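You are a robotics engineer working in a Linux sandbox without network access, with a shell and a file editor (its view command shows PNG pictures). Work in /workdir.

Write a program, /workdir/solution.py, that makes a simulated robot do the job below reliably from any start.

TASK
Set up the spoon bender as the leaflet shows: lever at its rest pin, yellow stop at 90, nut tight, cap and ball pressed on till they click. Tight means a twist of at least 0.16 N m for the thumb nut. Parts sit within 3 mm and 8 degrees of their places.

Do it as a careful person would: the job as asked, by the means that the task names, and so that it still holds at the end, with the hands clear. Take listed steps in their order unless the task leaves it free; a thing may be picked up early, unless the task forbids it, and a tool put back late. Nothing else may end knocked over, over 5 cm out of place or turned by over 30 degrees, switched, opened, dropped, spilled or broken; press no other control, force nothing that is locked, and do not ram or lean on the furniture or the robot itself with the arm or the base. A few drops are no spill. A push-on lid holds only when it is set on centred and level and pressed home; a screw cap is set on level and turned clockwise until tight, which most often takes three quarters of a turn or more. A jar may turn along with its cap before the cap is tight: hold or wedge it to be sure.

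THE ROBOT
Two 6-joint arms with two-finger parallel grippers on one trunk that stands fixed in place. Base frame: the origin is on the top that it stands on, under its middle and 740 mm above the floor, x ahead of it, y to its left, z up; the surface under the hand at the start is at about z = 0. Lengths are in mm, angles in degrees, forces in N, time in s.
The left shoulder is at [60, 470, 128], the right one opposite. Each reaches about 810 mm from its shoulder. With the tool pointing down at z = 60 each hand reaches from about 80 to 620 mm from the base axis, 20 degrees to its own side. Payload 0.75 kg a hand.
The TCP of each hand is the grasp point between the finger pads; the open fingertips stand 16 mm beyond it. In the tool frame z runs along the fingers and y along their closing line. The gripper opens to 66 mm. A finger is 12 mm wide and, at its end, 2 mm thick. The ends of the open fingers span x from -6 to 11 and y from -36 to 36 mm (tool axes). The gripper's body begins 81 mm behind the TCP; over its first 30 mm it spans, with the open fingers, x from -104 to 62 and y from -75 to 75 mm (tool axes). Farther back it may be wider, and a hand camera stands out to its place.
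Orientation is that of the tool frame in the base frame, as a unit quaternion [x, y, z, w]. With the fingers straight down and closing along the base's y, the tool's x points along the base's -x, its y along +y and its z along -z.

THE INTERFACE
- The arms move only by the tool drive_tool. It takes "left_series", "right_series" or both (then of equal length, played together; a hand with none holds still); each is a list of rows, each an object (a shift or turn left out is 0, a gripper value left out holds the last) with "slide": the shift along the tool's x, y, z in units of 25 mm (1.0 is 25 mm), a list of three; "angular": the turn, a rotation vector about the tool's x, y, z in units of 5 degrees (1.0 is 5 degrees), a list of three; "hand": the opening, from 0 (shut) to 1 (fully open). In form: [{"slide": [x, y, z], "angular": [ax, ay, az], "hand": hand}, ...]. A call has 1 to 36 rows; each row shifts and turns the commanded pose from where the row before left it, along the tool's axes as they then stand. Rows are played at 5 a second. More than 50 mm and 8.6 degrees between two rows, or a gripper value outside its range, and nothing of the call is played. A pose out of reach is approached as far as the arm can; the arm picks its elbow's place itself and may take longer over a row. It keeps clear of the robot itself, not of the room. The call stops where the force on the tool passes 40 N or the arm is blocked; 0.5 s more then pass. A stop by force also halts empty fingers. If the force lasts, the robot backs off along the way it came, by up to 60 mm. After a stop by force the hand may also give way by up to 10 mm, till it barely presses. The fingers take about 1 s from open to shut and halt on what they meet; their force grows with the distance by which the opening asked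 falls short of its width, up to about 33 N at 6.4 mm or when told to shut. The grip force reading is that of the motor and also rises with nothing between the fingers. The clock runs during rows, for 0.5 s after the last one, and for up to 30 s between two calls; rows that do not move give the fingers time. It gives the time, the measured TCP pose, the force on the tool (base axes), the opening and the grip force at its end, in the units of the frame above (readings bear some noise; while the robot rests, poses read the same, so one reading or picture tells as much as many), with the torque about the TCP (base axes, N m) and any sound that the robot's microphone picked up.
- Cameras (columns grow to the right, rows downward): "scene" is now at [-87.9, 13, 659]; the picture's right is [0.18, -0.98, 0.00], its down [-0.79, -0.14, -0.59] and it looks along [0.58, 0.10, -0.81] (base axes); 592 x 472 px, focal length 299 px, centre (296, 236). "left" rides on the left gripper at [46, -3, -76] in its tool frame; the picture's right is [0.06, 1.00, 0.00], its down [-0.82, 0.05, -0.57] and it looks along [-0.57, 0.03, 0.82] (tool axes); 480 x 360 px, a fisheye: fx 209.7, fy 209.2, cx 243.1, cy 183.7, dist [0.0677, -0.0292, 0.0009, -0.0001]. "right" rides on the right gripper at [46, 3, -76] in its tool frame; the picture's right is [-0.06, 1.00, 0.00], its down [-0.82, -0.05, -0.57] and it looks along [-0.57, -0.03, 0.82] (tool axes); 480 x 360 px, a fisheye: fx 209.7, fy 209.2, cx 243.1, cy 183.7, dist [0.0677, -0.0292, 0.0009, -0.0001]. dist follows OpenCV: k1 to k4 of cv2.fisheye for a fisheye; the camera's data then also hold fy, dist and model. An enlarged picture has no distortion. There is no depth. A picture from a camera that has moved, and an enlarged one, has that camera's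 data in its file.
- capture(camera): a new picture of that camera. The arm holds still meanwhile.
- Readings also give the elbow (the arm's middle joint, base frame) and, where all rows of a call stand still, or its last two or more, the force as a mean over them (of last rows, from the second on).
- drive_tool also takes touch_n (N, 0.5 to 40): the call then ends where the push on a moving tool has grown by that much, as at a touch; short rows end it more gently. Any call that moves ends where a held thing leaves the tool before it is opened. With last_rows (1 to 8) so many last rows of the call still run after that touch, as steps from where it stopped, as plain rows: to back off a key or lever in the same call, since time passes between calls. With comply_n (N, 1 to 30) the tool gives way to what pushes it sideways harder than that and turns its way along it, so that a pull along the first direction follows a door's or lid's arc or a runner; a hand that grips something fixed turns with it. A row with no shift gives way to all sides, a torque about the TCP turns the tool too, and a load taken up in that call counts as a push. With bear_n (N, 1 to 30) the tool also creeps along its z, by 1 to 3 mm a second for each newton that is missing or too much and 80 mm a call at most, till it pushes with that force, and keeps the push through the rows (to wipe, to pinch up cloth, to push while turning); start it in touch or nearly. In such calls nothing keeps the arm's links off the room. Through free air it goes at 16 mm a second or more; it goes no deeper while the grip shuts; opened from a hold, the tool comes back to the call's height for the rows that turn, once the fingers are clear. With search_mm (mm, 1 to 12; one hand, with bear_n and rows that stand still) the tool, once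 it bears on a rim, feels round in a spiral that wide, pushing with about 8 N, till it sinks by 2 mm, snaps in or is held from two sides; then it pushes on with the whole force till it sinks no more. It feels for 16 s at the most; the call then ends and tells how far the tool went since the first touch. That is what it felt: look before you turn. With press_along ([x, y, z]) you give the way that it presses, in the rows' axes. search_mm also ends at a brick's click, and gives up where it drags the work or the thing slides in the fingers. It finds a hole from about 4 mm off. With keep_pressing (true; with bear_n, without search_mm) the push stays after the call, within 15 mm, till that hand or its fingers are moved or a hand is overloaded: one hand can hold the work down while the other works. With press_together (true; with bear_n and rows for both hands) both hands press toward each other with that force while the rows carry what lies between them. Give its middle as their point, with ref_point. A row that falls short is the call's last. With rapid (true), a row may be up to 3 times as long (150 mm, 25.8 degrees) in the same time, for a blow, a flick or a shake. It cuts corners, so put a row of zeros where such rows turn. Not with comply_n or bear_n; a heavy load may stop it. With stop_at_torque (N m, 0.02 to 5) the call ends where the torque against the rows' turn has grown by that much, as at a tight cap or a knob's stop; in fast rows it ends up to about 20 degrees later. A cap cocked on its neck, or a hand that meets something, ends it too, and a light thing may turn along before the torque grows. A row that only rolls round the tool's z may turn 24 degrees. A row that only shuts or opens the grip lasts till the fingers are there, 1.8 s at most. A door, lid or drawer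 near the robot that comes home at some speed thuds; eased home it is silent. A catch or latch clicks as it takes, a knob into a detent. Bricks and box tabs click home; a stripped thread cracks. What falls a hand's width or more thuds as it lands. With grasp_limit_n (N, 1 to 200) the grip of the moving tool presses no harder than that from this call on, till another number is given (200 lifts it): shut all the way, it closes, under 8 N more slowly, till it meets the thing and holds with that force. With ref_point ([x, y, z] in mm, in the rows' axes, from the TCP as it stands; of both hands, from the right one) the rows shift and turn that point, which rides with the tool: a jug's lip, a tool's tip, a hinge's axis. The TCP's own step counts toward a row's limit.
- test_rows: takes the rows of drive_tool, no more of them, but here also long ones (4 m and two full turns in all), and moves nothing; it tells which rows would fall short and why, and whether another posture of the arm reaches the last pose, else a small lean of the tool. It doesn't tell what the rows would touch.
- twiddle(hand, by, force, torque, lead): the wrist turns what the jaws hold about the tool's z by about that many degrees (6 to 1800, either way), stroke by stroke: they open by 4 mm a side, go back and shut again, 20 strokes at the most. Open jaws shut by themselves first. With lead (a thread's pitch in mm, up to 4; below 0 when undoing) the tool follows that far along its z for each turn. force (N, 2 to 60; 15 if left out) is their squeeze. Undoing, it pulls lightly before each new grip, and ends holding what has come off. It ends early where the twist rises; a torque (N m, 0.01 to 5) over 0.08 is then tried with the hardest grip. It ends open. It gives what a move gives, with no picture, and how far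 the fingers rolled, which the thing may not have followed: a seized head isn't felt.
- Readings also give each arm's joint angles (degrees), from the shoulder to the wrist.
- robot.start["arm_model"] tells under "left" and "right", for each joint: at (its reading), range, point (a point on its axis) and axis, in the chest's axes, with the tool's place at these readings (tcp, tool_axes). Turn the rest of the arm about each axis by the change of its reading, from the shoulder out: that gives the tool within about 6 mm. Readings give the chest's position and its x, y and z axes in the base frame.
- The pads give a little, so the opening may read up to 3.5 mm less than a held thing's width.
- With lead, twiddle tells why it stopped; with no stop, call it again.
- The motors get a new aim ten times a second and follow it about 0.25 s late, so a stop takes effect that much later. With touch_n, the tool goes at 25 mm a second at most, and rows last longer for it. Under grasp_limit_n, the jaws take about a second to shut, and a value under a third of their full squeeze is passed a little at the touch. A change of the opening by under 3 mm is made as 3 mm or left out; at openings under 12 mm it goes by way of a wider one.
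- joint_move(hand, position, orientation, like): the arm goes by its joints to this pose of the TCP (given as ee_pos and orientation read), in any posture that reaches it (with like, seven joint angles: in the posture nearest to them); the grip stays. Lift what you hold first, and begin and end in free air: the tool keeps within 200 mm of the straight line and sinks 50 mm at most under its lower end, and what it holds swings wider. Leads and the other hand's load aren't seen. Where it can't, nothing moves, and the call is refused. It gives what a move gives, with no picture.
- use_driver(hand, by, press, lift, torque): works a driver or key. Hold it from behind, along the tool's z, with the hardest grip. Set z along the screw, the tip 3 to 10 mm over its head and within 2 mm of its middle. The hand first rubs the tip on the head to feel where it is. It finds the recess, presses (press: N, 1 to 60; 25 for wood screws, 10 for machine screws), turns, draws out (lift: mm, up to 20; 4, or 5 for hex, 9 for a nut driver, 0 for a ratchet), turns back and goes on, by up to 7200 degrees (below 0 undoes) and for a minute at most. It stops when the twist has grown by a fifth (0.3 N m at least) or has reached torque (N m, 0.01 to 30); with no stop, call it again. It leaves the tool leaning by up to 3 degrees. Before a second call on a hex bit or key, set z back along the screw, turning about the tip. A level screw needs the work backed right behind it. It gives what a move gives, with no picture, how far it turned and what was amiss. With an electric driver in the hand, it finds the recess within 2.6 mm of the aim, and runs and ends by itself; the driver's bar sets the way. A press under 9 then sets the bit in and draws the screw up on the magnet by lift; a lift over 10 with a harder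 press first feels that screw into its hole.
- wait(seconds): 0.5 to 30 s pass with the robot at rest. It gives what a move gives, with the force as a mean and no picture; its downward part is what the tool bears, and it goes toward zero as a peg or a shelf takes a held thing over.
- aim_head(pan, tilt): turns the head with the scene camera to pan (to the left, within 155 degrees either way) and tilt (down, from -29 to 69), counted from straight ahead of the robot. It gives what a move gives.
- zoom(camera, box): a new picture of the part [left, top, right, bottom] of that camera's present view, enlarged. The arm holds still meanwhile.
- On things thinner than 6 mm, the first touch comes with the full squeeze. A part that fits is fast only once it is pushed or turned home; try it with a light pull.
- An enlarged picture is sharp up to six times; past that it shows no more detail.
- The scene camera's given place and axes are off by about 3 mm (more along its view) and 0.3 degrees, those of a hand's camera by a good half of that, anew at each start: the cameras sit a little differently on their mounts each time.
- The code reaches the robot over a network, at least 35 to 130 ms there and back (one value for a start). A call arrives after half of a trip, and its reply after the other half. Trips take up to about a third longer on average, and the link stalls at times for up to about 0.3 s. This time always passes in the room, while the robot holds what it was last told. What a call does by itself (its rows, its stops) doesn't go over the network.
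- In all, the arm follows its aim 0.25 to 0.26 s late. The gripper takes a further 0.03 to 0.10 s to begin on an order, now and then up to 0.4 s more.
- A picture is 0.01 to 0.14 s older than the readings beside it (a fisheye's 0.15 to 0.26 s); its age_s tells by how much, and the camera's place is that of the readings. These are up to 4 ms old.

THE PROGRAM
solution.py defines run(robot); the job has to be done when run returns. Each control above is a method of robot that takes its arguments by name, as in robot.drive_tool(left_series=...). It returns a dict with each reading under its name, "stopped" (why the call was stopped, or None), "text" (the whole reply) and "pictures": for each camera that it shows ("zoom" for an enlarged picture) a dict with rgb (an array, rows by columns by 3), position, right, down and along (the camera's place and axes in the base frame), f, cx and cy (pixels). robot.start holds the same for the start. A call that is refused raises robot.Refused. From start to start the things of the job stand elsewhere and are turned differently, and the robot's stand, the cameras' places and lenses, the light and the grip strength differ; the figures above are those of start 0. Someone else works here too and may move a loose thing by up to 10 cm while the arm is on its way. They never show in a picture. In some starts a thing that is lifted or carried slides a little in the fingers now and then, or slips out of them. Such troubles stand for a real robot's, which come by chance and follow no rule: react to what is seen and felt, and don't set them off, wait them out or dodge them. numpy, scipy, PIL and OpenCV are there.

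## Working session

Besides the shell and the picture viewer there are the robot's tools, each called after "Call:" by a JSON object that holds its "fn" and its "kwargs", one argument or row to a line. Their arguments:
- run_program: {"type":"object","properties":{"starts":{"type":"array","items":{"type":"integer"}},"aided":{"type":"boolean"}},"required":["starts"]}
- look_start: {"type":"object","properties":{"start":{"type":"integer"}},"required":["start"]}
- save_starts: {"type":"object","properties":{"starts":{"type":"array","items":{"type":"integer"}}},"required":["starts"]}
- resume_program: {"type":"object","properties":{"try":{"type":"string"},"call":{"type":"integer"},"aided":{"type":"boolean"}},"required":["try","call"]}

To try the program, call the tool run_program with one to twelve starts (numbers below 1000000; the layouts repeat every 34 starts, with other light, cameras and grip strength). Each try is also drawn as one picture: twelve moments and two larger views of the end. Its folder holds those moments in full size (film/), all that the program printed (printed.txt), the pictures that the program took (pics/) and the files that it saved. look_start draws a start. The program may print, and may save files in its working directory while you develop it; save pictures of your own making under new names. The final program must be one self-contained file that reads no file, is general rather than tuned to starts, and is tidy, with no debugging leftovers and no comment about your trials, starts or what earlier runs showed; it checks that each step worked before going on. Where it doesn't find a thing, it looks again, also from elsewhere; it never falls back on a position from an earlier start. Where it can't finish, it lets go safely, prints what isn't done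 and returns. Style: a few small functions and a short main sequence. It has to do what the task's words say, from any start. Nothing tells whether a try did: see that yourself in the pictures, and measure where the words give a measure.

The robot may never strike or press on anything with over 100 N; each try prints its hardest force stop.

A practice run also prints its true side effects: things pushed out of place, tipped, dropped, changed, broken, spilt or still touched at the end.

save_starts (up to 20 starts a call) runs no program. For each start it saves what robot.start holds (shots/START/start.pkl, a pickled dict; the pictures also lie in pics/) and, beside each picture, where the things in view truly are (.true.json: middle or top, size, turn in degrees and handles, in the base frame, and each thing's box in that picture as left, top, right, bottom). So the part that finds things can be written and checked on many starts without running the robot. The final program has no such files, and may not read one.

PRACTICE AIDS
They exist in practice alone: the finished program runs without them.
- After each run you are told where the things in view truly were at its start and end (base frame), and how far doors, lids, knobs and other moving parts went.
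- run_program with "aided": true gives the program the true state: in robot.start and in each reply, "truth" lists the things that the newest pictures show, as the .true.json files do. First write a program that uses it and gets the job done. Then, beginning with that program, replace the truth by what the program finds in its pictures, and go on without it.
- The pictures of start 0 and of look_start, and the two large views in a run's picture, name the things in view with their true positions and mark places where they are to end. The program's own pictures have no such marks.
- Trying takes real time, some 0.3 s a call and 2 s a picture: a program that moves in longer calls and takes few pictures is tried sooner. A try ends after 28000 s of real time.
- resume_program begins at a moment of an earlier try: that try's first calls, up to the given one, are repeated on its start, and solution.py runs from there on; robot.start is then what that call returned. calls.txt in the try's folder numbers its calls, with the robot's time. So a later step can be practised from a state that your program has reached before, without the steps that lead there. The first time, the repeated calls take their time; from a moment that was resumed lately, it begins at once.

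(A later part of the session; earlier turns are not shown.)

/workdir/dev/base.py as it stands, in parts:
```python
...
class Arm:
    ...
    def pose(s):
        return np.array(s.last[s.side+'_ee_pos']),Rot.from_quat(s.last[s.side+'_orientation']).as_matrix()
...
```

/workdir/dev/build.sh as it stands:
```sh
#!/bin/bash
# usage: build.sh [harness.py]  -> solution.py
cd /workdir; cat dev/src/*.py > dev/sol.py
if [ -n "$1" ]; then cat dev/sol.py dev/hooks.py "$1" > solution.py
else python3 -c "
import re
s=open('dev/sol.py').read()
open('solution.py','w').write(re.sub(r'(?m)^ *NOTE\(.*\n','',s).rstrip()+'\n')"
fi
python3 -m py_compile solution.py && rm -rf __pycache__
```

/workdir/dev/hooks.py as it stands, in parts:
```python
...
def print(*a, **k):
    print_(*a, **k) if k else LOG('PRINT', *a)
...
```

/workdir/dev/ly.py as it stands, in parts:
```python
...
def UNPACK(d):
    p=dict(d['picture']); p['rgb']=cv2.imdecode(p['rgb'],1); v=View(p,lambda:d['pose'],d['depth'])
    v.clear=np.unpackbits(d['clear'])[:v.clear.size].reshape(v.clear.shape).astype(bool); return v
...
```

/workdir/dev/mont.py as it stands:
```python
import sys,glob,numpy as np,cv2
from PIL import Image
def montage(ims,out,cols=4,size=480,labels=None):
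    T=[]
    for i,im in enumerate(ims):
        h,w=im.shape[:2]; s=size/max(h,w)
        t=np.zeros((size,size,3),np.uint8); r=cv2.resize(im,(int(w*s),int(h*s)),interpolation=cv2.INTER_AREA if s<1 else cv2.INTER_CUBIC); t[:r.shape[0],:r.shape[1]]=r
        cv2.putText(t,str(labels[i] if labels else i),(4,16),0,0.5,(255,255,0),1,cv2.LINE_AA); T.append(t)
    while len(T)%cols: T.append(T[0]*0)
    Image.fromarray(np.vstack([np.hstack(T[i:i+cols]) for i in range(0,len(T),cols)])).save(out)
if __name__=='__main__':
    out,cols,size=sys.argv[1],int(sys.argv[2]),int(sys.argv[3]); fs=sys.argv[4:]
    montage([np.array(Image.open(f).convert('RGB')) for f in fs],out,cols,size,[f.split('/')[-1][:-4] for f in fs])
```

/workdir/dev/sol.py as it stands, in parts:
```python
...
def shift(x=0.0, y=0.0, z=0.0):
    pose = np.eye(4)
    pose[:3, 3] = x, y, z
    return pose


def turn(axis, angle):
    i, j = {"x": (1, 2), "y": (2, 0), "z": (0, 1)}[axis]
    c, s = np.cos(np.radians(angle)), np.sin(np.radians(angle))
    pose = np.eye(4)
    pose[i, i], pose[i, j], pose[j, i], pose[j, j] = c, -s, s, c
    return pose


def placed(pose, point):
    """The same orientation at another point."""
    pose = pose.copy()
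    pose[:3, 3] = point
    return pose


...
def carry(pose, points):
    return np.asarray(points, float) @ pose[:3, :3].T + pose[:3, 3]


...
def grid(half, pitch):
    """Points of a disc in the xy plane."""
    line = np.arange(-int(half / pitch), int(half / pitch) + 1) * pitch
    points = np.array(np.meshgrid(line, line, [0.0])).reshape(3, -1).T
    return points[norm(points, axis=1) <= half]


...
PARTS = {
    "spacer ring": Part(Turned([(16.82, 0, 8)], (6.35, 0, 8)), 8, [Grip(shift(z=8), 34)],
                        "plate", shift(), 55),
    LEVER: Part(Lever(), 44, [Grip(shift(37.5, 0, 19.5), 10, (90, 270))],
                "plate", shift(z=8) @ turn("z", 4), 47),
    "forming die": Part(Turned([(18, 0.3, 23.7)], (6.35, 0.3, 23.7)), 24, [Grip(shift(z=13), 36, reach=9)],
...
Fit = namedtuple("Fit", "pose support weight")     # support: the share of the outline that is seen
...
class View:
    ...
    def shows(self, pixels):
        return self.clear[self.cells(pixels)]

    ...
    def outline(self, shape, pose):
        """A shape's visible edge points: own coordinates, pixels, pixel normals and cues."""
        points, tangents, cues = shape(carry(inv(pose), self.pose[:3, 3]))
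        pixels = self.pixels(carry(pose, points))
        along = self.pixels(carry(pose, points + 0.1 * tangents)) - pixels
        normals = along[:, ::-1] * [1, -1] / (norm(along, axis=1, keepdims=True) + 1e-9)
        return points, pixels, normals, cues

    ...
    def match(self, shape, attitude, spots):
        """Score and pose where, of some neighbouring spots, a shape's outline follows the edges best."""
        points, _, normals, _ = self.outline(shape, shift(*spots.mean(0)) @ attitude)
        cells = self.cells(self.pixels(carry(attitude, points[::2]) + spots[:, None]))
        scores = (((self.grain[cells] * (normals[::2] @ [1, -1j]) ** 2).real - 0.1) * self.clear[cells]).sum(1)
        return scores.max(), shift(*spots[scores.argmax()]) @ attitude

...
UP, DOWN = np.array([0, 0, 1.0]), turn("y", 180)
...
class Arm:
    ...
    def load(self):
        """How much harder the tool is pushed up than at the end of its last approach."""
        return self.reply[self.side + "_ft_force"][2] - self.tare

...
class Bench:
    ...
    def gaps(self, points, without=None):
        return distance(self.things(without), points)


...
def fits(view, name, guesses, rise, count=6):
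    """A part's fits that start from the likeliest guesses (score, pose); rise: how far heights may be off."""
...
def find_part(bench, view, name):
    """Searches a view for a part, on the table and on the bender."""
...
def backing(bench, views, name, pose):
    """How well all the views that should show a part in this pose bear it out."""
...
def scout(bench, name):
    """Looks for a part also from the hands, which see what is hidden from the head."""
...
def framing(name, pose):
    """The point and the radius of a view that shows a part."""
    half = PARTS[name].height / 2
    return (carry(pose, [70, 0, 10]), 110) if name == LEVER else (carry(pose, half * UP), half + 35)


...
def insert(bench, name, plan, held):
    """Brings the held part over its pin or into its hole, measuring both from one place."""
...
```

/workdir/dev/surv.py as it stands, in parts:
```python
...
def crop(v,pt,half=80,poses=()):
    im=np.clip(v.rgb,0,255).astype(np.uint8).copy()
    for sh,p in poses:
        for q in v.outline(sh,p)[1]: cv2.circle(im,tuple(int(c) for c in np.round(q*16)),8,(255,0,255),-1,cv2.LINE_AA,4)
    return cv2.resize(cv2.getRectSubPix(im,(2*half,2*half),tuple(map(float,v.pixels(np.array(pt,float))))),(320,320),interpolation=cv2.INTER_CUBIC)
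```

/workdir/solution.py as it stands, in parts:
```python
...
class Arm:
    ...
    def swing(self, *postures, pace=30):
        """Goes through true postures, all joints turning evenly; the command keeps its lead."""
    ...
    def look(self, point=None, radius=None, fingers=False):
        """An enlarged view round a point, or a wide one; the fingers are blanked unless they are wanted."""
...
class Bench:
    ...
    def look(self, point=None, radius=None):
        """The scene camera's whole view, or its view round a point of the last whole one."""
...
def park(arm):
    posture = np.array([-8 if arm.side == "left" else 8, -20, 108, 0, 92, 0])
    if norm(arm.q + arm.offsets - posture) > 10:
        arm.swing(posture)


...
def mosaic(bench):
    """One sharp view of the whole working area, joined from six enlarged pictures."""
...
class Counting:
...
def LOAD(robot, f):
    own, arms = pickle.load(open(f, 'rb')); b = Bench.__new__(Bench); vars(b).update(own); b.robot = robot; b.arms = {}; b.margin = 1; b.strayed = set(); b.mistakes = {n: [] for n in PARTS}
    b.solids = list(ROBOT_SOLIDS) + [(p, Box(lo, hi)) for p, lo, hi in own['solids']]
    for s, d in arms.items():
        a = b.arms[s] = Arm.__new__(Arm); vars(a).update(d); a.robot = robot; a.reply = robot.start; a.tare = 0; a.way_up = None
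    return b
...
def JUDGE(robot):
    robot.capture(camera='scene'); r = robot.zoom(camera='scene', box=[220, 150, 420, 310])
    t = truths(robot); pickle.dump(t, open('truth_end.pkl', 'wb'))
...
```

```bash
cd /workdir; python3 dev/sum.py 037 | cut -c1-220
```

```text
##### 037_start126
spacer ring 0 @29: <l 0/0> h1 h1 S0.2 z0.5
bending lever 0 @141: <l 0/0> h1 h1 S33.5 #124 left went: [-3.3, -0.2, -33.4], : sank S-1.9 z0.4 L1.79 L-0.82 L-0.01
forming die 0 @273: <l 0/0> h1 h1 S-0.1 z0.6
thumb nut 0 @340: <l 0/0> h4(0.54) h0 S9.6|84|||||| #318 : tq|269 T(-109.5,0.11,0.37) z0.7 L-0.03
roller 0 @558: <l 0/0> h2 L-0.07(0.39) L-0.03(0.38) h1 S-0.5 L-0.02 z1.0
push cap 0 @616: <r 0/0> h1 h0 <l 0/0> h2 L0.03 h1 S0.8 L0.01 z0.8 #483 snap P 18 [ 0.99 0.47 -0.65] [-0.3, -0.1, 23.3] L-0.00 z1.1
ball handle 0 @743: <l 45/34> h3 h2 <l 0/0> h4 L-0.17(0.44) h0 S20.1 #556 left went: [-4.2, 2.9, -13.9], : sank S1.1 L-1.23 z0.2 #584 snap, : F 41 N P 32 [ 0.18 -0.1  0.32] [-0.9, -0.9, 0.4] L-0.84 z-0.7~2 L-0.67
angle stop 0 @897: <r 0/0> h2 h0 <l 0/0> h2 h2 S-0.8 z0.0
tall stop 0 @1010: <r 90/0> h2 h1 c(v97 0.51) <r 60/33> h1 h0 <l 0/0> h1 h1 S2.5 z0.1 L-0.66 !!The spoon bender is set up.
JUDGE spac 0.0 bend 1.0 form 0.0 thum 0.5 roll 0.5 push 0.5 ball 1.7 angl 0.2 tall 0.1
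##### 037_start24
spacer ring 0 @30: <l 0/0> h1 h0 S-0.2 z0.3
bending lever 0 @141: <l 0/0> h1 h2 S-0.7 z0.6 L4.25 L-0.32
forming die 0 @250: <l 0/0> h1 h1 S-0.2 z-0.1
thumb nut 0 @322: <l 0/0> h3 h0 S9.3|116|||||| #298 : tq|239 T(-138.3,0.03,0.42) z0.4 L-0.32
roller 0 @524: <l 0/0> h2 L-0.27(0.40) h0 S-0.2 L-0.25 z0.3
push cap 0 @584: <r 0/0> h2 h0 <l 0/0> h2 L-0.34 h2 S7.6 #434 left went: [0.1, -0.3, -0.1] S0.1 L-0.29 z1.7 #449 snap P 18 [ 0.5  0.06 -1.36] [-0.3, -1.1, 20.7] L-0.31 z0.9
ball handle 0 @728: <l 45/35> h1 h1 <l 0/0> h4 L-0.14 h0 S0.8 L-0.11 z0.6 #542 snap P 18 [ 1.29 -0.77 0.39] [1.2, -2.7, 24.1] L-0.03 z-0.2 L-0.01
angle stop 0 @868: <r 0/0> h1 h0 <l 0/0> h2 h0 S-0.8 z-0.3
tall stop 0 @981: <r 90/1> h2 h2 c(v95 0.40) !!tall stop is not where it was seen
tall stop 1 @992: c(v96 0.08) z4.3~4 V[] c(v114 0.40) !!tall stop is not where it was seen
tall stop 2 @1142: V[] c(v131 0.37) !!tall stop is not where it was seen
tall stop 3 @1280: c(v132 0.07) z1.8~2 V[] REPLAN [-79.29  6.12 -5.12] [-171.61 -50.62  0. ] c(v151 0.48) <r 60/31> h3 h1 <l 0/0> h1 h1 S0.4 z0.6 L0.01 !!The spoon bender is set up.
JUDGE spac 0.0 bend 0.5 form 0.0 thum 0.5 roll 0.5 push 0.5 ball 0.3 angl 0.2 tall 0.1
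##### 037_start54
spacer ring 0 @30: <l 0/0> !!grip missed spacer ring
spacer ring 1 @105: c(v16 0.13) z41.4 <l 0/0> h1 h0 S0.7 z1.1
bending lever 0 @221: <l 0/0> h2 h1 S-1.1 z0.3 L3.32 L-0.26
forming die 0 @326: <l 0/0> h2 h1 S0.3 z0.4
thumb nut 0 @384: <l 0/0> h2 h0(0.59) S9.7|103|||||| #325 : tq|251 T(-137.9,0.08,0.38) z0.2 L-0.29
roller 0 @586: <l 0/0> h1 L-0.42 h0 S-0.2 L-0.33 z0.8
push cap 0 @643: <r 0/0> h1 h0 <l 0/0> h3 L-0.45 h1 S8.9 #457 left went: [0.1, -0.2, -7.5], : sank S1.3 L-0.45 z1.1 #484 snap P 32 [-0.22 -0.18 -1.27] [0.6, -1.9, 35.4] L-0.28 z0.1
ball handle 0 @779: <l 45/35> h2 h1 <l 0/0> h4 L-0.25 h1 S1.3 L-0.20 z1.5 #574 snap P 18 [ 0.7 -0.48 -1.16] [-2.3, 5.4, 19.1] L-0.33 z-0.2 L-0.35
angle stop 0 @908: <r 0/0> h1 h1 <l 0/0> h2 h1 S15.1 #654 left went: [-0.5, 0.9, -15.3], : sank S-0.3 z-0.2
tall stop 0 @1020: <r 10/10> #680 : DROP !!part slipped out of fingers
tall stop 1 @1026: c(v98 0.13) z16.0 V[(stop,(559,-174,-1,0))] <r 10/10> h24 h2 <l 0/0> h2 h2 S-0.3 z0.7 L-0.34 !!The spoon bender is set up.
JUDGE spac 0.0 bend 0.5 form 0.0 thum 0.5 roll 0.5 push 0.5 ball 0.7 angl 0.2 tall 0.1
##### 037_start57
spacer ring 0 @30: <l 0/0> h2 h0 S0.5 z0.1
bending lever 0 @139: <l 5/5> h2 h1 S31.9 #123 left went: [-2.5, 1.0, -31.7], : sank S-1.6~2 z0.7 L2.27 L-0.28
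forming die 0 @243: <l 0/0> h2 h0 S0.4 z0.6
thumb nut 0 @303: c(v40 0.57) <l 0/0> h3(0.59) h0 S9.5|90|||||| #289 : tq|253 T(-132.8,0.07,0.39) z0.3 L-0.31
roller 0 @509: <l 0/0> h2 L-0.39(0.38) L-0.36(0.39) h1 S0.0 L-0.37 z0.9
push cap 0 @567: <r 0/0> h1 h0 <l 0/0> h3 L-0.39 h1 S9.0 #422 left went: [-0.7, 2.3, -8.3], : sank S0.5 L-1.00 z1.9 #439 snap P 18 [ 1.01 0.19 -1.05] [0.0, -1.4, 23.5] L-1.03 z-0.0
ball handle 0 @693: <l 50/33> h1 h1 <l 0/0> h4 L-0.83 h1 S18.8 #513 left went: [5.5, 0.9, -0.5] S0.6~6 L-0.85 h1 S19.4 #526 left went: [1.8, -1.7, -9.7], : sank S9.4~3 #528 left went: [-0.1, 1.0, -5.7], : sank S3.4~4 L-0
angle stop 0 @869: <r 0/0> h1(0.54) h1 <l 0/0> h4 h2 S0.8 z0.6
tall stop 0 @983: <r 0/0> h2 #656 thud, : DROP !!part slipped out of fingers
tall stop 1 @986: c(v97 0.16) z10.3~3 V[(stop,(177,-40,-1,0))] <l 0/0> #687 : DROP !!part slipped out of fingers
tall stop 2 @1087: V[(stop,(175,-36,-1,0))] <l 0/0> h3 h1 S0.0 z0.7 L-0.02 !!The spoon bender is set up.
JUDGE spac 0.0 bend 0.5 form 0.0 thum 0.5 roll 0.5 push 0.5 ball 0.3 angl 0.2 tall 0.1
##### 037_start58
spacer ring 0 @29: V[(ring,(370,488,0,0))] <l 0/0> h3 h1 S0.2 z0.8
bending lever 0 @142: <l 0/0> h1 h4 S-0.0 z0.2 L5.49 L-0.24
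forming die 0 @248: <l 0/0> h1 h1 S-0.1 z0.6
thumb nut 0 @317: <l 0/0> h2 h1 S9.7|85|||||| #300 : tq|268 T(-135.5,0.1,0.4) z0.5 L-0.30
roller 0 @521: <l 0/0> h1 L-0.35 h1 S-0.4 L-0.39 z1.0
push cap 0 @579: <r 0/0> h2 h1 <l 0/0> h2 L-0.43 h1 S-0.0 L-0.41 z2.0 #453 snap P 18 [ 1.86 -1.89 -1.78] [0.2, -0.2, 20.5] L-0.29 z0.3
ball handle 0 @700: V[(handle,(441,91,11,80))] <l 45/35> h1 h1 <l 0/0> h5 L-0.46 h0 S0.6 L-0.35 z0.3 #552 snap P 18 [ 1.9 -1.14 0.45] [1.6, -3.0, 23.0] L-0.12 z-0.8 L0.02
angle stop 0 @850: <r 0/0> h1 h1 #587 : DROP !!part slipped out of fingers
angle stop 1 @854: c(v87 0.16) z5.9~2 V[(angle,(187,-55,-1,0))] <l 0/0> h2 h1 S15.7 #634 left went: [-0.1, 0.3, -14.6], : sank S0.8 z0.8
tall stop 0 @982: V[(stop,(343,-85,12,90))] <r 90/0> h1 h0 <r 60/33> h1 h7 <l 0/0> h3 h0 S0.3 z0.8 L-0.02 !!The spoon bender is set up.
JUDGE spac 0.0 bend 0.5 form 0.0 thum 0.5 roll 0.5 push 0.5 ball 0.3 angl 0.2 tall 0.1
##### 037_start92
spacer ring 0 @29: <l 0/0> h1 h1 S-0.7 z0.2
bending lever 0 @141: <l 0/0> h2 h1 S31.8 #125 left went: [-1.3, 0.4, -31.8], : sank S-1.3 z0.5 L4.49 L0.49 L-0.55
forming die 0 @270: <l 0/0> h1 h0 S-0.1 z0.1
thumb nut 0 @336: <l 0/0> h1 h1 S9.2|115|||||| #316 : tq|280 T(-140.8,0.09,0.4) z0.2 L-0.58
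roller 0 @540: <l 0/0> h2 L-0.57 h1 S0.4 L-0.54 z0.4
push cap 0 @601: REPLAN [16.36 10.31 -3.36] [ 0.02 -0.04 0. ] c(v59 0.21) !!push cap is not where it was seen
push cap 1 @604: L-0.61 c(v60 0.40) z4.4~4 V[(cap,(247,-114,0,0))] <r 0/0> h1 h0 <l 0/0> h1 L-0.51 h0 S1.0 L-0.54 z1.3 #492 snap P 18 [ 0.43 0.71 -1.17] [-1.7, 2.6, 27.2] L-0.48 z0.0
ball handle 0 @774: <l 42/40> h1 h1 <l 0/0> h5r5 L-0.54 h1 S19.6 #568 left went: [-0.9, 2.9, -0.4] S19.2~2 #569 left went: [3.9, -3.5, -19.1], : sank S0.0~3 L0.29 z0.4 #584 snap P 18 [0.56 0.14 0.06] [-1.0, 0.8, 21.2] L0
angle stop 0 @968: <r 0/0> h2 h1(0.57) <l 0/0> h1 h1 S-1.5 z-0.3
tall stop 0 @1081: <r 90/0> h2 h1 <r 60/33> h1 h0 <l 0/0> h2 h1 S0.3 z0.2 L-0.63 !!The spoon bender is set up.
JUDGE spac 0.0 bend 1.0 form 0.0 thum 0.5 roll 1.0 push 1.0 ball 1.7 angl 0.2 tall 0.1
```

```bash
cd /workdir; grep -n -A60 "== tall stop 0" runs/037_start24/log.txt | cut -c1-200; ls runs/037_start24/*tall*; python3 dev/mont.py view/m.png 3 480 runs/037_start24/v09[2-5]*.jpg runs/037_start24/v114*.jpg runs/037_start24/v131*.jpg runs/037_start24/v15[01]*.jpg
```

```text
149:== tall stop 0 t 981.2
150-  close v92 sup 0.76
151-  moved [-0.53  4.18 -2.48] [-0.19 -0.91 -0.  ] 
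152- take right w 24 slant 90 tilt 1 to [151. -50.  12.] 90
153-  held v93 sup 0.77 [-36.46  -0.76   4.39] [-0.58  0.63 -1.62 -0.27 -0.81  0.  ] w 22.7
154-  held v94 sup 0.83 [-37.15   0.37   5.2 ] [ 0.8  -1.14 -0.68  0.06  0.09 -0.  ] w 22.7
155-  close v95 sup 0.40
156-PRINT the tall stop is not where it was seen
157-state 673 tall stop
158-== tall stop 1 t 992.8
159-  close v96 sup 0.08
160-  seat [-1.97  2.96  4.32 -0.01  0.   -0.  ]
161-survey {} 16207
162-  close v114 sup 0.40
163-PRINT the tall stop is not where it was seen
164-state 723 tall stop
165-== tall stop 2 t 1142.8
166-survey {} 16333
167-  close v131 sup 0.37
168-PRINT the tall stop is not where it was seen
169-state 768 tall stop
170-== tall stop 3 t 1280.9
171-  close v132 sup 0.07
172-  seat [ 0.86  1.93  1.82  0.01  0.   -0.  ]
173-survey {} 16119
174-  close v150 sup 0.71
175-  moved [-79.29   6.12  -5.12] [-171.61  -50.62    0.  ] REPLAN
176-  close v151 sup 0.48
177-  moved [ 4.51 -0.93 -1.78] [ 1.64  0.12 -0.  ] 
178- take right w 24 slant 60 tilt 31 to [240.  -20.   -0.6] 0
179-  held v152 sup 0.78 [36.07 -0.72 31.61] [-0.68 -1.64 -1.98  1.62 -1.47 -0.  ] w 23.0
180-  held v153 sup 0.77 [36.1  -0.09 31.55] [-0.49  0.39  0.01 -0.56  0.27  0.  ] w 23.0
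181-  close v154 sup 0.86
182-  moved [-1.98 -1.25  0.67] [ 0.03  0.05 -0.  ] 
183- take left w 24 slant 0 tilt 0 to [236.15 218.72  14.  ] 0
184-  held v155 sup 0.80 [ 2.73  0.28 39.71] [-0.36 -0.59  1.04 -0.02  0.15  0.  ] w 23.0
185-  held v158 sup 0.81 [ 3.16  0.54 39.63] [ 0.01  0.51  0.08 -0.02  0.01 -0.  ] w 23.0
186-  entry [-0.58 -0.11 18.45] [-0.25  0.18 -0.42]
187-  stuck [0.64 0.09 0.38] [-0.9, 0.1, 10.3] 23.0
188-  close v159 sup 0.96
189-  seat [ 0.14 -0.01  0.56 -0.04  0.04  0.  ]
190-  lever 0.01 v162 sup 0.76
191-PRINT The spoon bender is set up.
runs/037_start24/v092_close_tall_stop.jpg
runs/037_start24/v093_held_tall_stop.jpg
runs/037_start24/v094_held_tall_stop.jpg
runs/037_start24/v095_close_tall_stop.jpg
runs/037_start24/v096_close_tall_stop.jpg
runs/037_start24/v114_close_tall_stop.jpg
runs/037_start24/v131_close_tall_stop.jpg
runs/037_start24/v132_close_tall_stop.jpg
runs/037_start24/v150_close_tall_stop.jpg
runs/037_start24/v151_close_tall_stop.jpg
runs/037_start24/v152_held_tall_stop.jpg
runs/037_start24/v153_held_tall_stop.jpg
runs/037_start24/v154_close_tall_stop.jpg
runs/037_start24/v155_held_tall_stop.jpg
runs/037_start24/v158_held_tall_stop.jpg
runs/037_start24/v159_close_tall_stop.jpg
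```

View /workdir/view/m.png

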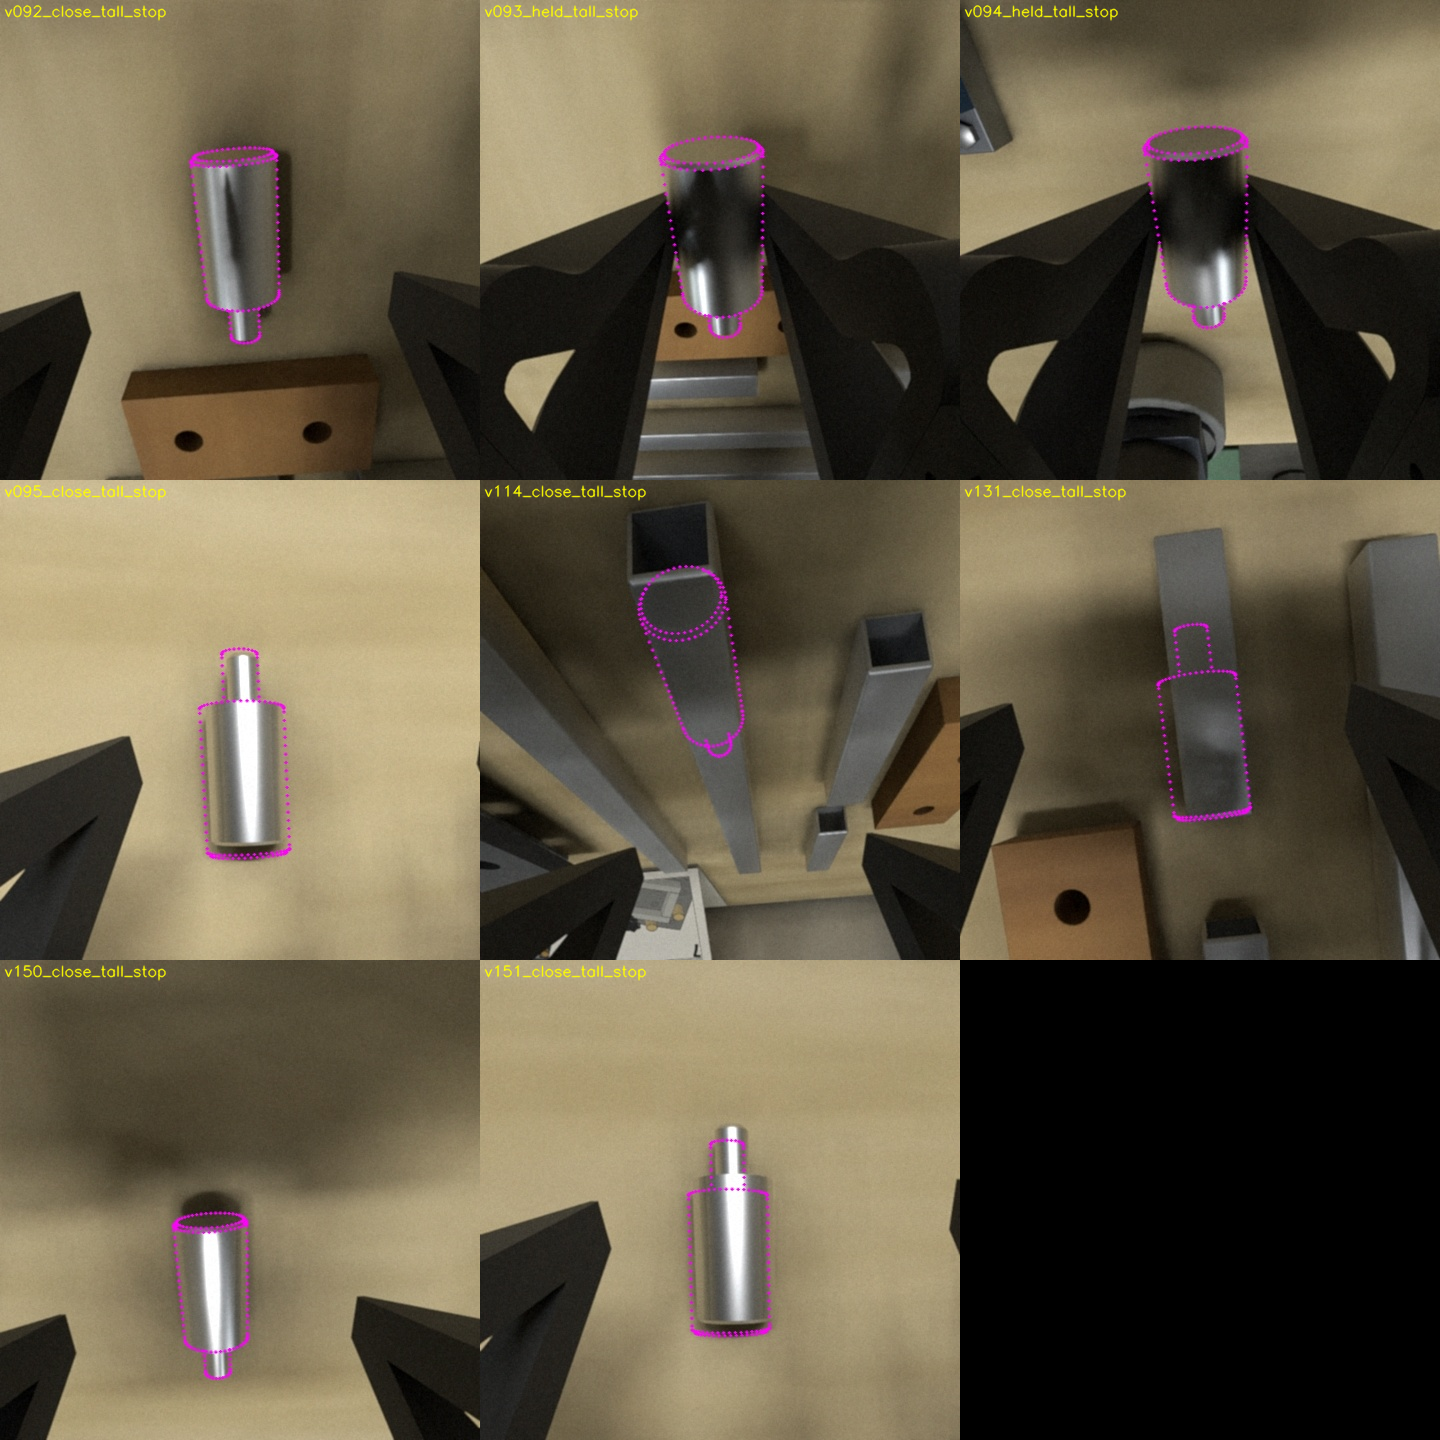

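```bash
cd /workdir; ls dev/*.py | tr '\n' ' '; echo; grep -l LOAD dev/*.py; cat dev/ly.py | head -3; ls runs/037_start24/state_6*; ls runs/037_start24/pics | sed -n '1,3p;120,175p' | tr '\n' ' '; cat /tmp/w.py
```

```text
dev/base.py dev/cl.py dev/closeshow.py dev/closetest.py dev/dr.py dev/drops.py dev/ed.py dev/err1.py dev/err2.py dev/final1.py dev/findtest.py dev/fitf.py dev/fitp.py dev/fitp2.py dev/fr.py dev/geo.py dev/hooks.py dev/kin.py dev/lint.py dev/ly.py dev/lying.py dev/mont.py dev/mos.py dev/none.py dev/p2.py dev/p3.py dev/p4.py dev/p5.py dev/p6.py dev/p7.py dev/p8.py dev/plantest.py dev/plate0.py dev/plate1.py dev/plate2.py dev/room.py dev/sol.py dev/sol_prev.py dev/stiff.py dev/sum.py dev/surv.py dev/survall.py dev/truthw.py dev/x1.py 
dev/hooks.py
dev/plantest.py
dev/surv.py
dev/x1.py
import sys; sys.path.insert(0,'/workdir/dev')
from surv import *
np.set_printoptions(suppress=True,precision=2,linewidth=200)
runs/037_start24/state_630.pkl
runs/037_start24/state_673.pkl
000_left.json 000_left.png 000_right.json 383_zoom.png 384_zoom.json 384_zoom.png 405_zoom.json 405_zoom.png 406_zoom.json 406_zoom.png 413_zoom.json 413_zoom.png 427_zoom.json 427_zoom.png 430_zoom.json 430_zoom.png 448_zoom.json 448_zoom.png 462_zoom.json 462_zoom.png 466_zoom.json 466_zoom.png 467_zoom.json 467_zoom.png 468_zoom.json 468_zoom.png 482_zoom.json 482_zoom.png 483_zoom.json 483_zoom.png 498_zoom.json 498_zoom.png 499_zoom.json 499_zoom.png 503_zoom.json 503_zoom.png 518_zoom.json 518_zoom.png 524_zoom.json 524_zoom.png 541_zoom.json 541_zoom.png 557_zoom.json 557_zoom.png 561_zoom.json 561_zoom.png 562_zoom.json 562_zoom.png 563_zoom.json 563_zoom.png 578_zoom.json 578_zoom.png 579_zoom.json 579_zoom.png 594_zoom.json 594_zoom.png 595_zoom.json 595_zoom.png 599_zoom.json import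 pickle,numpy as np
R={**pickle.load(open('/tmp/ver0.pkl','rb')),**pickle.load(open('/tmp/ver1.pkl','rb'))}
def show(title,score,verbose=False):
    ok=0; lines=[]; margins=[]
    for tag,(name,rows) in sorted(R.items()):
        c=sorted(((score(np.array(S)) if S else 0,m[0]<25 and m[1]<30,m[0]<35,i,len(S),p) for i,p,sup,m,S in rows if i<13),key=lambda x:-x[0]); ok+=c[0][1]
        tr=max([x[0] for x in c if x[1]],default=0); fa=[x for x in c if not x[2]][0]; margins.append(tr-fa[0])
        lines.append('%-10s %-11s true %.2f false %.2f (n%d at %s) top %s'%(tag,name,tr,fa[0],fa[4],fa[5][:3,3].round(),'*' if c[0][1] else '~' if c[0][2] else 'X'))
    print(title,ok,len(R),np.sort(margins)[:6].round(2))
    if verbose: print('\n'.join(lines))
show('mean sup',lambda S:S[:,1].mean())
show('mean sup+1',lambda S:(S[:,1].sum()+.7)/(len(S)+2),True)
show('sum sup-.4',lambda S:(S[:,1]-.4).sum())
show('sum sup-.5',lambda S:(S[:,1]-.5).sum())
show('mean score',lambda S:S[:,2].mean())
show('mean score+1',lambda S:S[:,2].sum()/(len(S)+2),True)
```

```bash
cd /workdir; cat dev/x1.py | head -30; cat dev/lying.py | head -40; cat dev/surv.py; grep -n "^67[0-9]\|^68[0-9]" runs/037_start24/calls.txt | cut -c1-100
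```

```text
def resume(robot,f):
    b=LOAD(Counting(robot),f)
    try:
        for name in list(b.loose):
            if not persist(b, lambda attempt: mount(b, name, attempt), 10): break
            if name in (LEVER, NUT, BALL) or not b.loose: persist(b, lambda _: rest_lever(b), 3)
        back_off(b); JUDGE(robot)
    except Exception: LOG(traceback.format_exc()[-600:]); print_('FAILED')
def PACK(v):
    p = dict(v.picture); p['rgb'] = cv2.imencode('.png', np.clip(p['rgb'], 0, 255).astype(np.uint8))[1]
    return dict(picture=p, pose=v.pose, depth=v.depth, clear=np.packbits(v.clear))
def centre(robot, b, name):
    robot.capture(camera='scene'); r = robot.capture(camera='scene'); t = r['truth']['things'] if isinstance(r['truth'], dict) else r['truth']
    return next((np.array(x['centre'], float) for x in t if x['name'] == name), None)
def run(robot):
    robot = Counting(robot); b = Bench(robot); calibrate(b); find_furniture(b); survey(b); rng = np.random.default_rng(int(abs(b.errors[0]) * 1e5))
    for k, name in enumerate(['tall stop', 'tall stop', 'forming die', 'roller', 'tall stop']):
        try:
            back_off(b)
            if name not in b.poses: survey(b)
            if name not in b.poses: LOG('not found', name); continue
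            spots = grid(230, 10) + [260, 40, 10]; spots = spots[spots[:, 0] > 130]
            room = np.minimum(b.gaps(spots, name), np.sort(norm(spots[:, None] - b.clutter[::3], axis=2), axis=1)[:, 3])
            spots = spots[room > min(55, room.max() - 5)]
            for _ in range(12):
                spot = spots[rng.integers(len(spots))] * [1, 1, 0]; goals = poses_at(name, spot, 90)
                plan = cheapest(b, name, b.poses[name], b.arms.values(), [goals[i] for i in rng.choice(18, 3)])
                if plan: break
            if not plan: LOG('no plan', name); continue
            try: hover(b, name, plan)
            except Trouble: b.poses[name] = b.mistakes[name].pop()
            set_down(b, name, plan, take(b, name, plan))
            back_off(b); c = centre(robot, b, name); goal = b.poses[name]
            if c is None: LOG('unseen', name); continue
            true = shift(*c - carry(goal, PARTS[name].height / 2 * UP)) @ goal
            LOG('laid', name, goal[:3, 3], goal[:3, 2], true[:3, 3] - goal[:3, 3])
            if abs(c[2] - carry(goal, PARTS[name].height / 2 * UP)[2]) > 4: b.poses.pop(name); continue
            b.poses[name] = true
            views = [mosaic(b)]
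            for side, bearings in (("left", (-10, -35, -60)), ("right", (20, 45, 65))):
                arm = b.arms[side]
                for bearing, roll in itertools.product(bearings, (-90, 90)):
                    arm.swing(np.array([bearing, 5, 85, 0, 90, roll])); views.append(arm.look())
                park(arm)
            opts = [(arm, h, w) for h, w, c in holds(name, true) if c < 50 for arm in b.arms.values() if reaches(arm, true @ h)]
            close = []
            for i in rng.permutation(len(opts))[:14]:
                arm, h, w = opts[i]
"""python3 dev/surv.py RUN STATE SCENE_INDEX name  -> re-run find_part on a saved survey"""
import sys,json; sys.path.insert(0,'/workdir/dev')
from plantest import *
from PIL import Image
def pic(f):
    d=json.load(open(f+'.json')); d['rgb']=np.array(Image.open(f+'.png').convert('RGB')); return d
class Fake:
    def __init__(s,run,n): s.run,s.n=run,n
    def capture(s,camera): return {'pictures':{'scene':pic('%s/pics/%03d_scene'%(s.run,s.n))}}
    def zoom(s,camera,box): s.n+=1; return {'pictures':{'zoom':pic('%s/pics/%03d_zoom'%(s.run,s.n))}}
def surveys(run):
    ns=sorted(int(f.split('/')[-1].split('_')[0]) for f in glob.glob(run+'/pics/*_scene.png'))
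    return [n for n in ns if len(glob.glob('%s/pics/%03d_zoom.png'%(run,n+6))) and not any(m in ns for m in range(n+1,n+7)) and all(glob.glob('%s/pics/%03d_zoom.png'%(run,n+k)) for k in range(1,7))]
def state_before(run,n):
    return '%s/state_%d.pkl'%(run,max([k for k in (int(f.split('_')[-1][:-4]) for f in glob.glob(run+'/state_*.pkl')) if k<=n]))
def setup(run,n):
    b=LOAD(state_before(run,n)); b.robot=Fake(run,n); b.poses={k:p for k,p in b.poses.items() if k not in b.loose}; v=mosaic(b); return b,v
def crop(v,pt,half=80,poses=()):
    im=np.clip(v.rgb,0,255).astype(np.uint8).copy()
    for sh,p in poses:
        for q in v.outline(sh,p)[1]: cv2.circle(im,tuple(int(c) for c in np.round(q*16)),8,(255,0,255),-1,cv2.LINE_AA,4)
    return cv2.resize(cv2.getRectSubPix(im,(2*half,2*half),tuple(map(float,v.pixels(np.array(pt,float))))),(320,320),interpolation=cv2.INTER_CUBIC)
670:670 1065.7 s drive_tool
671:671 1065.8 s zoom
672:672 1073.2 s drive_tool
673:673 1076.2 s drive_tool
674:674 1084.8 s drive_tool
675:675 1085.0 s zoom
676:676 1085.1 s zoom
677:677 1087.1 s drive_tool
678:678 1093.3 s drive_tool
679:679 1093.4 s capture
680:680 1093.6 s zoom
681:681 1093.7 s zoom
682:682 1093.8 s zoom
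683:683 1093.9 s zoom
684:684 1094.1 s zoom
685:685 1094.2 s zoom
686:686 1103.8 s capture
687:687 1103.9 s zoom
688:688 1104.0 s zoom
689:689 1104.2 s zoom
```

```bash
cd /workdir; cat > dev/x2.py <<EOF
def PACK(v):
    p = dict(v.picture); p['rgb'] = cv2.imencode('.png', np.clip(p['rgb'], 0, 255).astype(np.uint8))[1]
    return dict(picture=p, pose=v.pose, depth=v.depth, clear=np.packbits(v.clear))
import base64
open('st.pkl','wb').write(base64.b64decode("$(base64 -w0 runs/037_start24/state_673.pkl)"))
def run(robot):
    b = LOAD(Counting(robot), 'st.pkl'); name = 'tall stop'; b.strayed.add(name)
    for a in b.arms.values(): park(a)
    views = [mosaic(b)]
    for side, bearings in (("left", (-10, -35, -60)), ("right", (20, 45, 65))):
        arm = b.arms[side]
        for bearing, roll in itertools.product(bearings, (-90, 90)):
            arm.swing(np.array([bearing, 5, 85, 0, 90, roll])); views.append(arm.look())
        park(arm)
    pickle.dump([PACK(v) for v in views], open('scout.pkl', 'wb')); JUDGE(robot)
EOF
dev/build.sh dev/x2.py; ls -la solution.py; cat /tmp/v.py
```

```text
-rw-r--r-- 1 agent agent 1975364 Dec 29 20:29 solution.py
import sys; sys.path.insert(0,'/workdir/dev')
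from ly import *
F={**pickle.load(open('/tmp/fits0.pkl','rb')),**pickle.load(open('/tmp/fits1.pkl','rb'))}; R={}
for k,d in enumerate(cases()):
    if k%2!=int(sys.argv[1]): continue
    name=d['name']; shape=PARTS[name].shape; views=[UNPACK(c) for c in d['views']]; t=time.time(); rows=[]
    for i,(pose,sup,_) in enumerate(F[d['tag']]+[(d['true'],0,0)]):
        if pose is None: continue
        S=[]
        for j,v in enumerate(views):
            px=v.outline(shape,pose)[1]; sh=v.shows(px).mean()
            if sh<.7: continue
            spots=grid(9,1)+pose[:3,3]
            sc,p=v.match(shape,placed(pose,0),spots)
            f=best_fit(v,name,[(sc,p)],.1)
            S.append((j,f.support,sc/(len(px)/2),np.ptp(px,axis=0).max(),norm((f.pose-pose)[:3,3])))
        rows.append((i,pose,sup,miss(name,pose,d['true']),S))
    R[d['tag']]=(name,rows); print(d['tag'],time.time()-t,flush=True)
pickle.dump(R,open('/tmp/ver%s.pkl'%sys.argv[1],'wb'))
```

Call:
{"fn": "resume_program", "kwargs": {
  "try": "037_start24",
  "call": 673,
  "aided": true
}}

```text
start 24: the program ran to its end; ended at 1156 s after 36 calls; force stops 0; side effects: none; picture: runs/038_start24/film.png
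truly, at the start (base frame, mm): spacer ring middle [372.0, 490.0, 4.0], turned 83.0 degrees; bending lever middle [181.0, -32.0, 22.0], turned 18.0 degrees; forming die middle [252.0, 427.0, 12.0], turned 179.0 degrees; roller middle [310.0, 370.0, 12.0], turned 121.0 degrees; tall stop middle [342.0, -53.0, 12.0], turned -1.0 degrees; angle stop middle [320.0, -119.0, 25.0], turned -93.0 degrees; thumb nut middle [404.0, 391.0, 12.0], turned 8.0 degrees; push cap middle [189.0, -134.0, 8.0], turned 54.0 degrees; ball handle middle [417.0, 99.0, 15.0], turned 60.0 degrees; leaflet middle [574.0, -490.0, 133.0], turned -90.0 degrees; long tube middle [330.0, -290.0, 10.0], turned 0.0 degrees; clamp bar middle [320.0, -690.0, 6.0], turned -90.0 degrees; long tube middle [350.0, -230.0, 10.0], turned 0.0 degrees; locating stop middle [392.0, -757.0, 29.0], turned -90.0 degrees; locating stop middle [448.0, -757.0, 29.0], turned -90.0 degrees; short tube middle [430.0, -170.0, 10.0], turned 0.0 degrees
truly, at the end (base frame, mm): spacer ring middle [275.0, 180.0, 34.0], turned 56.0 degrees; bending lever middle [275.0, 108.0, 60.0], turned -90.0 degrees; forming die middle [275.0, 180.0, 60.0], turned 60.0 degrees; roller middle [275.0, 143.0, 60.0], turned 63.0 degrees; tall stop middle [181.0, -52.0, 12.0], turned -91.0 degrees; angle stop middle [336.0, 202.0, 35.0], turned -123.0 degrees; thumb nut middle [275.0, 180.0, 85.0], turned 45.0 degrees; push cap middle [275.0, 143.0, 81.0], turned -97.0 degrees; ball handle middle [275.0, 35.0, 73.0], turned 133.0 degrees; long tube middle [330.0, -290.0, 10.0], turned 0.0 degrees; leaflet middle [574.0, -490.0, 133.0], turned -90.0 degrees; long tube middle [350.0, -230.0, 10.0], turned 0.0 degrees; clamp bar middle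 [320.0, -690.0, 6.0], turned -90.0 degrees; short tube middle [310.0, -170.0, 10.0], turned 0.0 degrees; short tube middle [430.0, -170.0, 10.0], turned 0.0 degrees; leaflet middle [569.0, 185.0, 133.0], turned -88.0 degrees
```

```bash
cd /workdir; export OMP_NUM_THREADS=1 OPENBLAS_NUM_THREADS=1; dev/build.sh
cat > /tmp/e.py <<'EOF'
import sys; sys.path.insert(0,'/workdir/dev')
from ly import *
b=LOAD('/workdir/runs/037_start24/state_673.pkl'); name='tall stop'; shape=PARTS[name].shape; b.strayed.add(name); b.poses.pop(name,None)
views=[UNPACK(c) for c in pickle.load(open('/workdir/runs/038_start24/scout.pkl','rb'))]
true=shift(152,-51.5,12)@turn('z',-1)@turn('y',90)
poses=[find_part(b,v,name) for v in views]+[Fit(true,0,0)]
pickle.dump([tuple(p) for p in poses],open('/tmp/e.pkl','wb'))
for f in poses:
    if f.pose is None: print(None); continue
    S=[]
    for j,view in enumerate(views):
        sight_line = np.linspace(framing(name, f.pose)[0], view.pose[:3, 3], 60)[1:]
        if view.shows(view.outline(shape, f.pose)[1]).mean() > 0.7 and b.gaps(sight_line, name).min() > 0:
            guess = view.match(shape, placed(f.pose, 0), grid(9, 1) + f.pose[:3, 3])
            S.append('%d:%.2f'%(j,max(x.support for x in fits(view, name, [guess], 0.1))))
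    print(carry(f.pose,29*UP).round(),f.pose[:3,2],'%.2f'%f.support,'%.2f'%backing(b,views,name,f.pose),' '.join(S))
ims=[crop(v,carry(true,29*UP),60,[(shape,true)]) for v in views if v.shows(v.outline(shape,true)[1]).mean()>.5]
ims+=[ims[0]*0]*(-len(ims)%4)
cv2.imwrite('view/a.png',np.vstack([np.hstack(ims[k:k+4]) for k in range(0,len(ims),4)])[...,::-1])
EOF
python3 /tmp/e.py
```

```text
[180. -55.  12.] [ 1.   -0.01 -0.  ] 0.66 0.54 4:0.60 7:0.71 9:0.61 11:0.61 12:0.55
[663. 433.  12.] [ 0.12 -0.99  0.  ] 0.44 0.38 1:0.49 2:0.34
[ 304. -155.   12.] [-0.96  0.27  0.  ] 0.61 0.39 2:0.57 6:0.33 7:0.42 9:0.40 10:0.34 11:0.34 12:0.38
[621. 491.  28.] [-0. -0.  1.] 0.55 0.28 0:0.10 2:0.06 3:0.39 5:0.40
[382. 248.  28.] [0. 0. 1.] 0.60 0.34 0:0.10 2:0.36 3:0.48 4:0.57 5:0.14
[666. 542.  12.] [-0.55  0.83 -0.  ] 0.64 0.36 0:0.27 3:0.45
[ 327. -228.   12.] [-1. -0. -0.] 0.70 0.42 7:0.41 8:0.35 9:0.40 10:0.40 11:0.50 12:0.56
[312.  25.  28.] [ 0. -0.  1.] 0.58 0.34 2:0.23 5:0.28 6:0.09 7:0.63 11:0.46 12:0.33
[ 319. -309.   12.] [ 0.01 -1.   -0.  ] 0.59 0.37 0:0.25 7:0.29 8:0.60 9:0.41
[ 293. -190.   12.] [-0.02 -1.   -0.01] 0.71 0.49 2:0.53 6:0.50 7:0.37 9:0.71 10:0.59 11:0.39 12:0.60
[ 417. -188.   12.] [-0.05 -1.    0.  ] 0.61 0.41 2:0.44 7:0.43 8:0.22 9:0.45 10:0.65 12:0.41
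[ 270. -224.   12.] [-1.   -0.02 -0.  ] 0.67 0.49 0:0.47 7:0.55 9:0.47 10:0.51 11:0.66 12:0.59
[651. -34.  12.] [ 0.01 -1.   -0.01] 0.99 0.35 
[181. -52.  12.] [ 1.   -0.02  0.  ] 0.00 0.53 4:0.59 7:0.67 9:0.61 11:0.59 12:0.56
```

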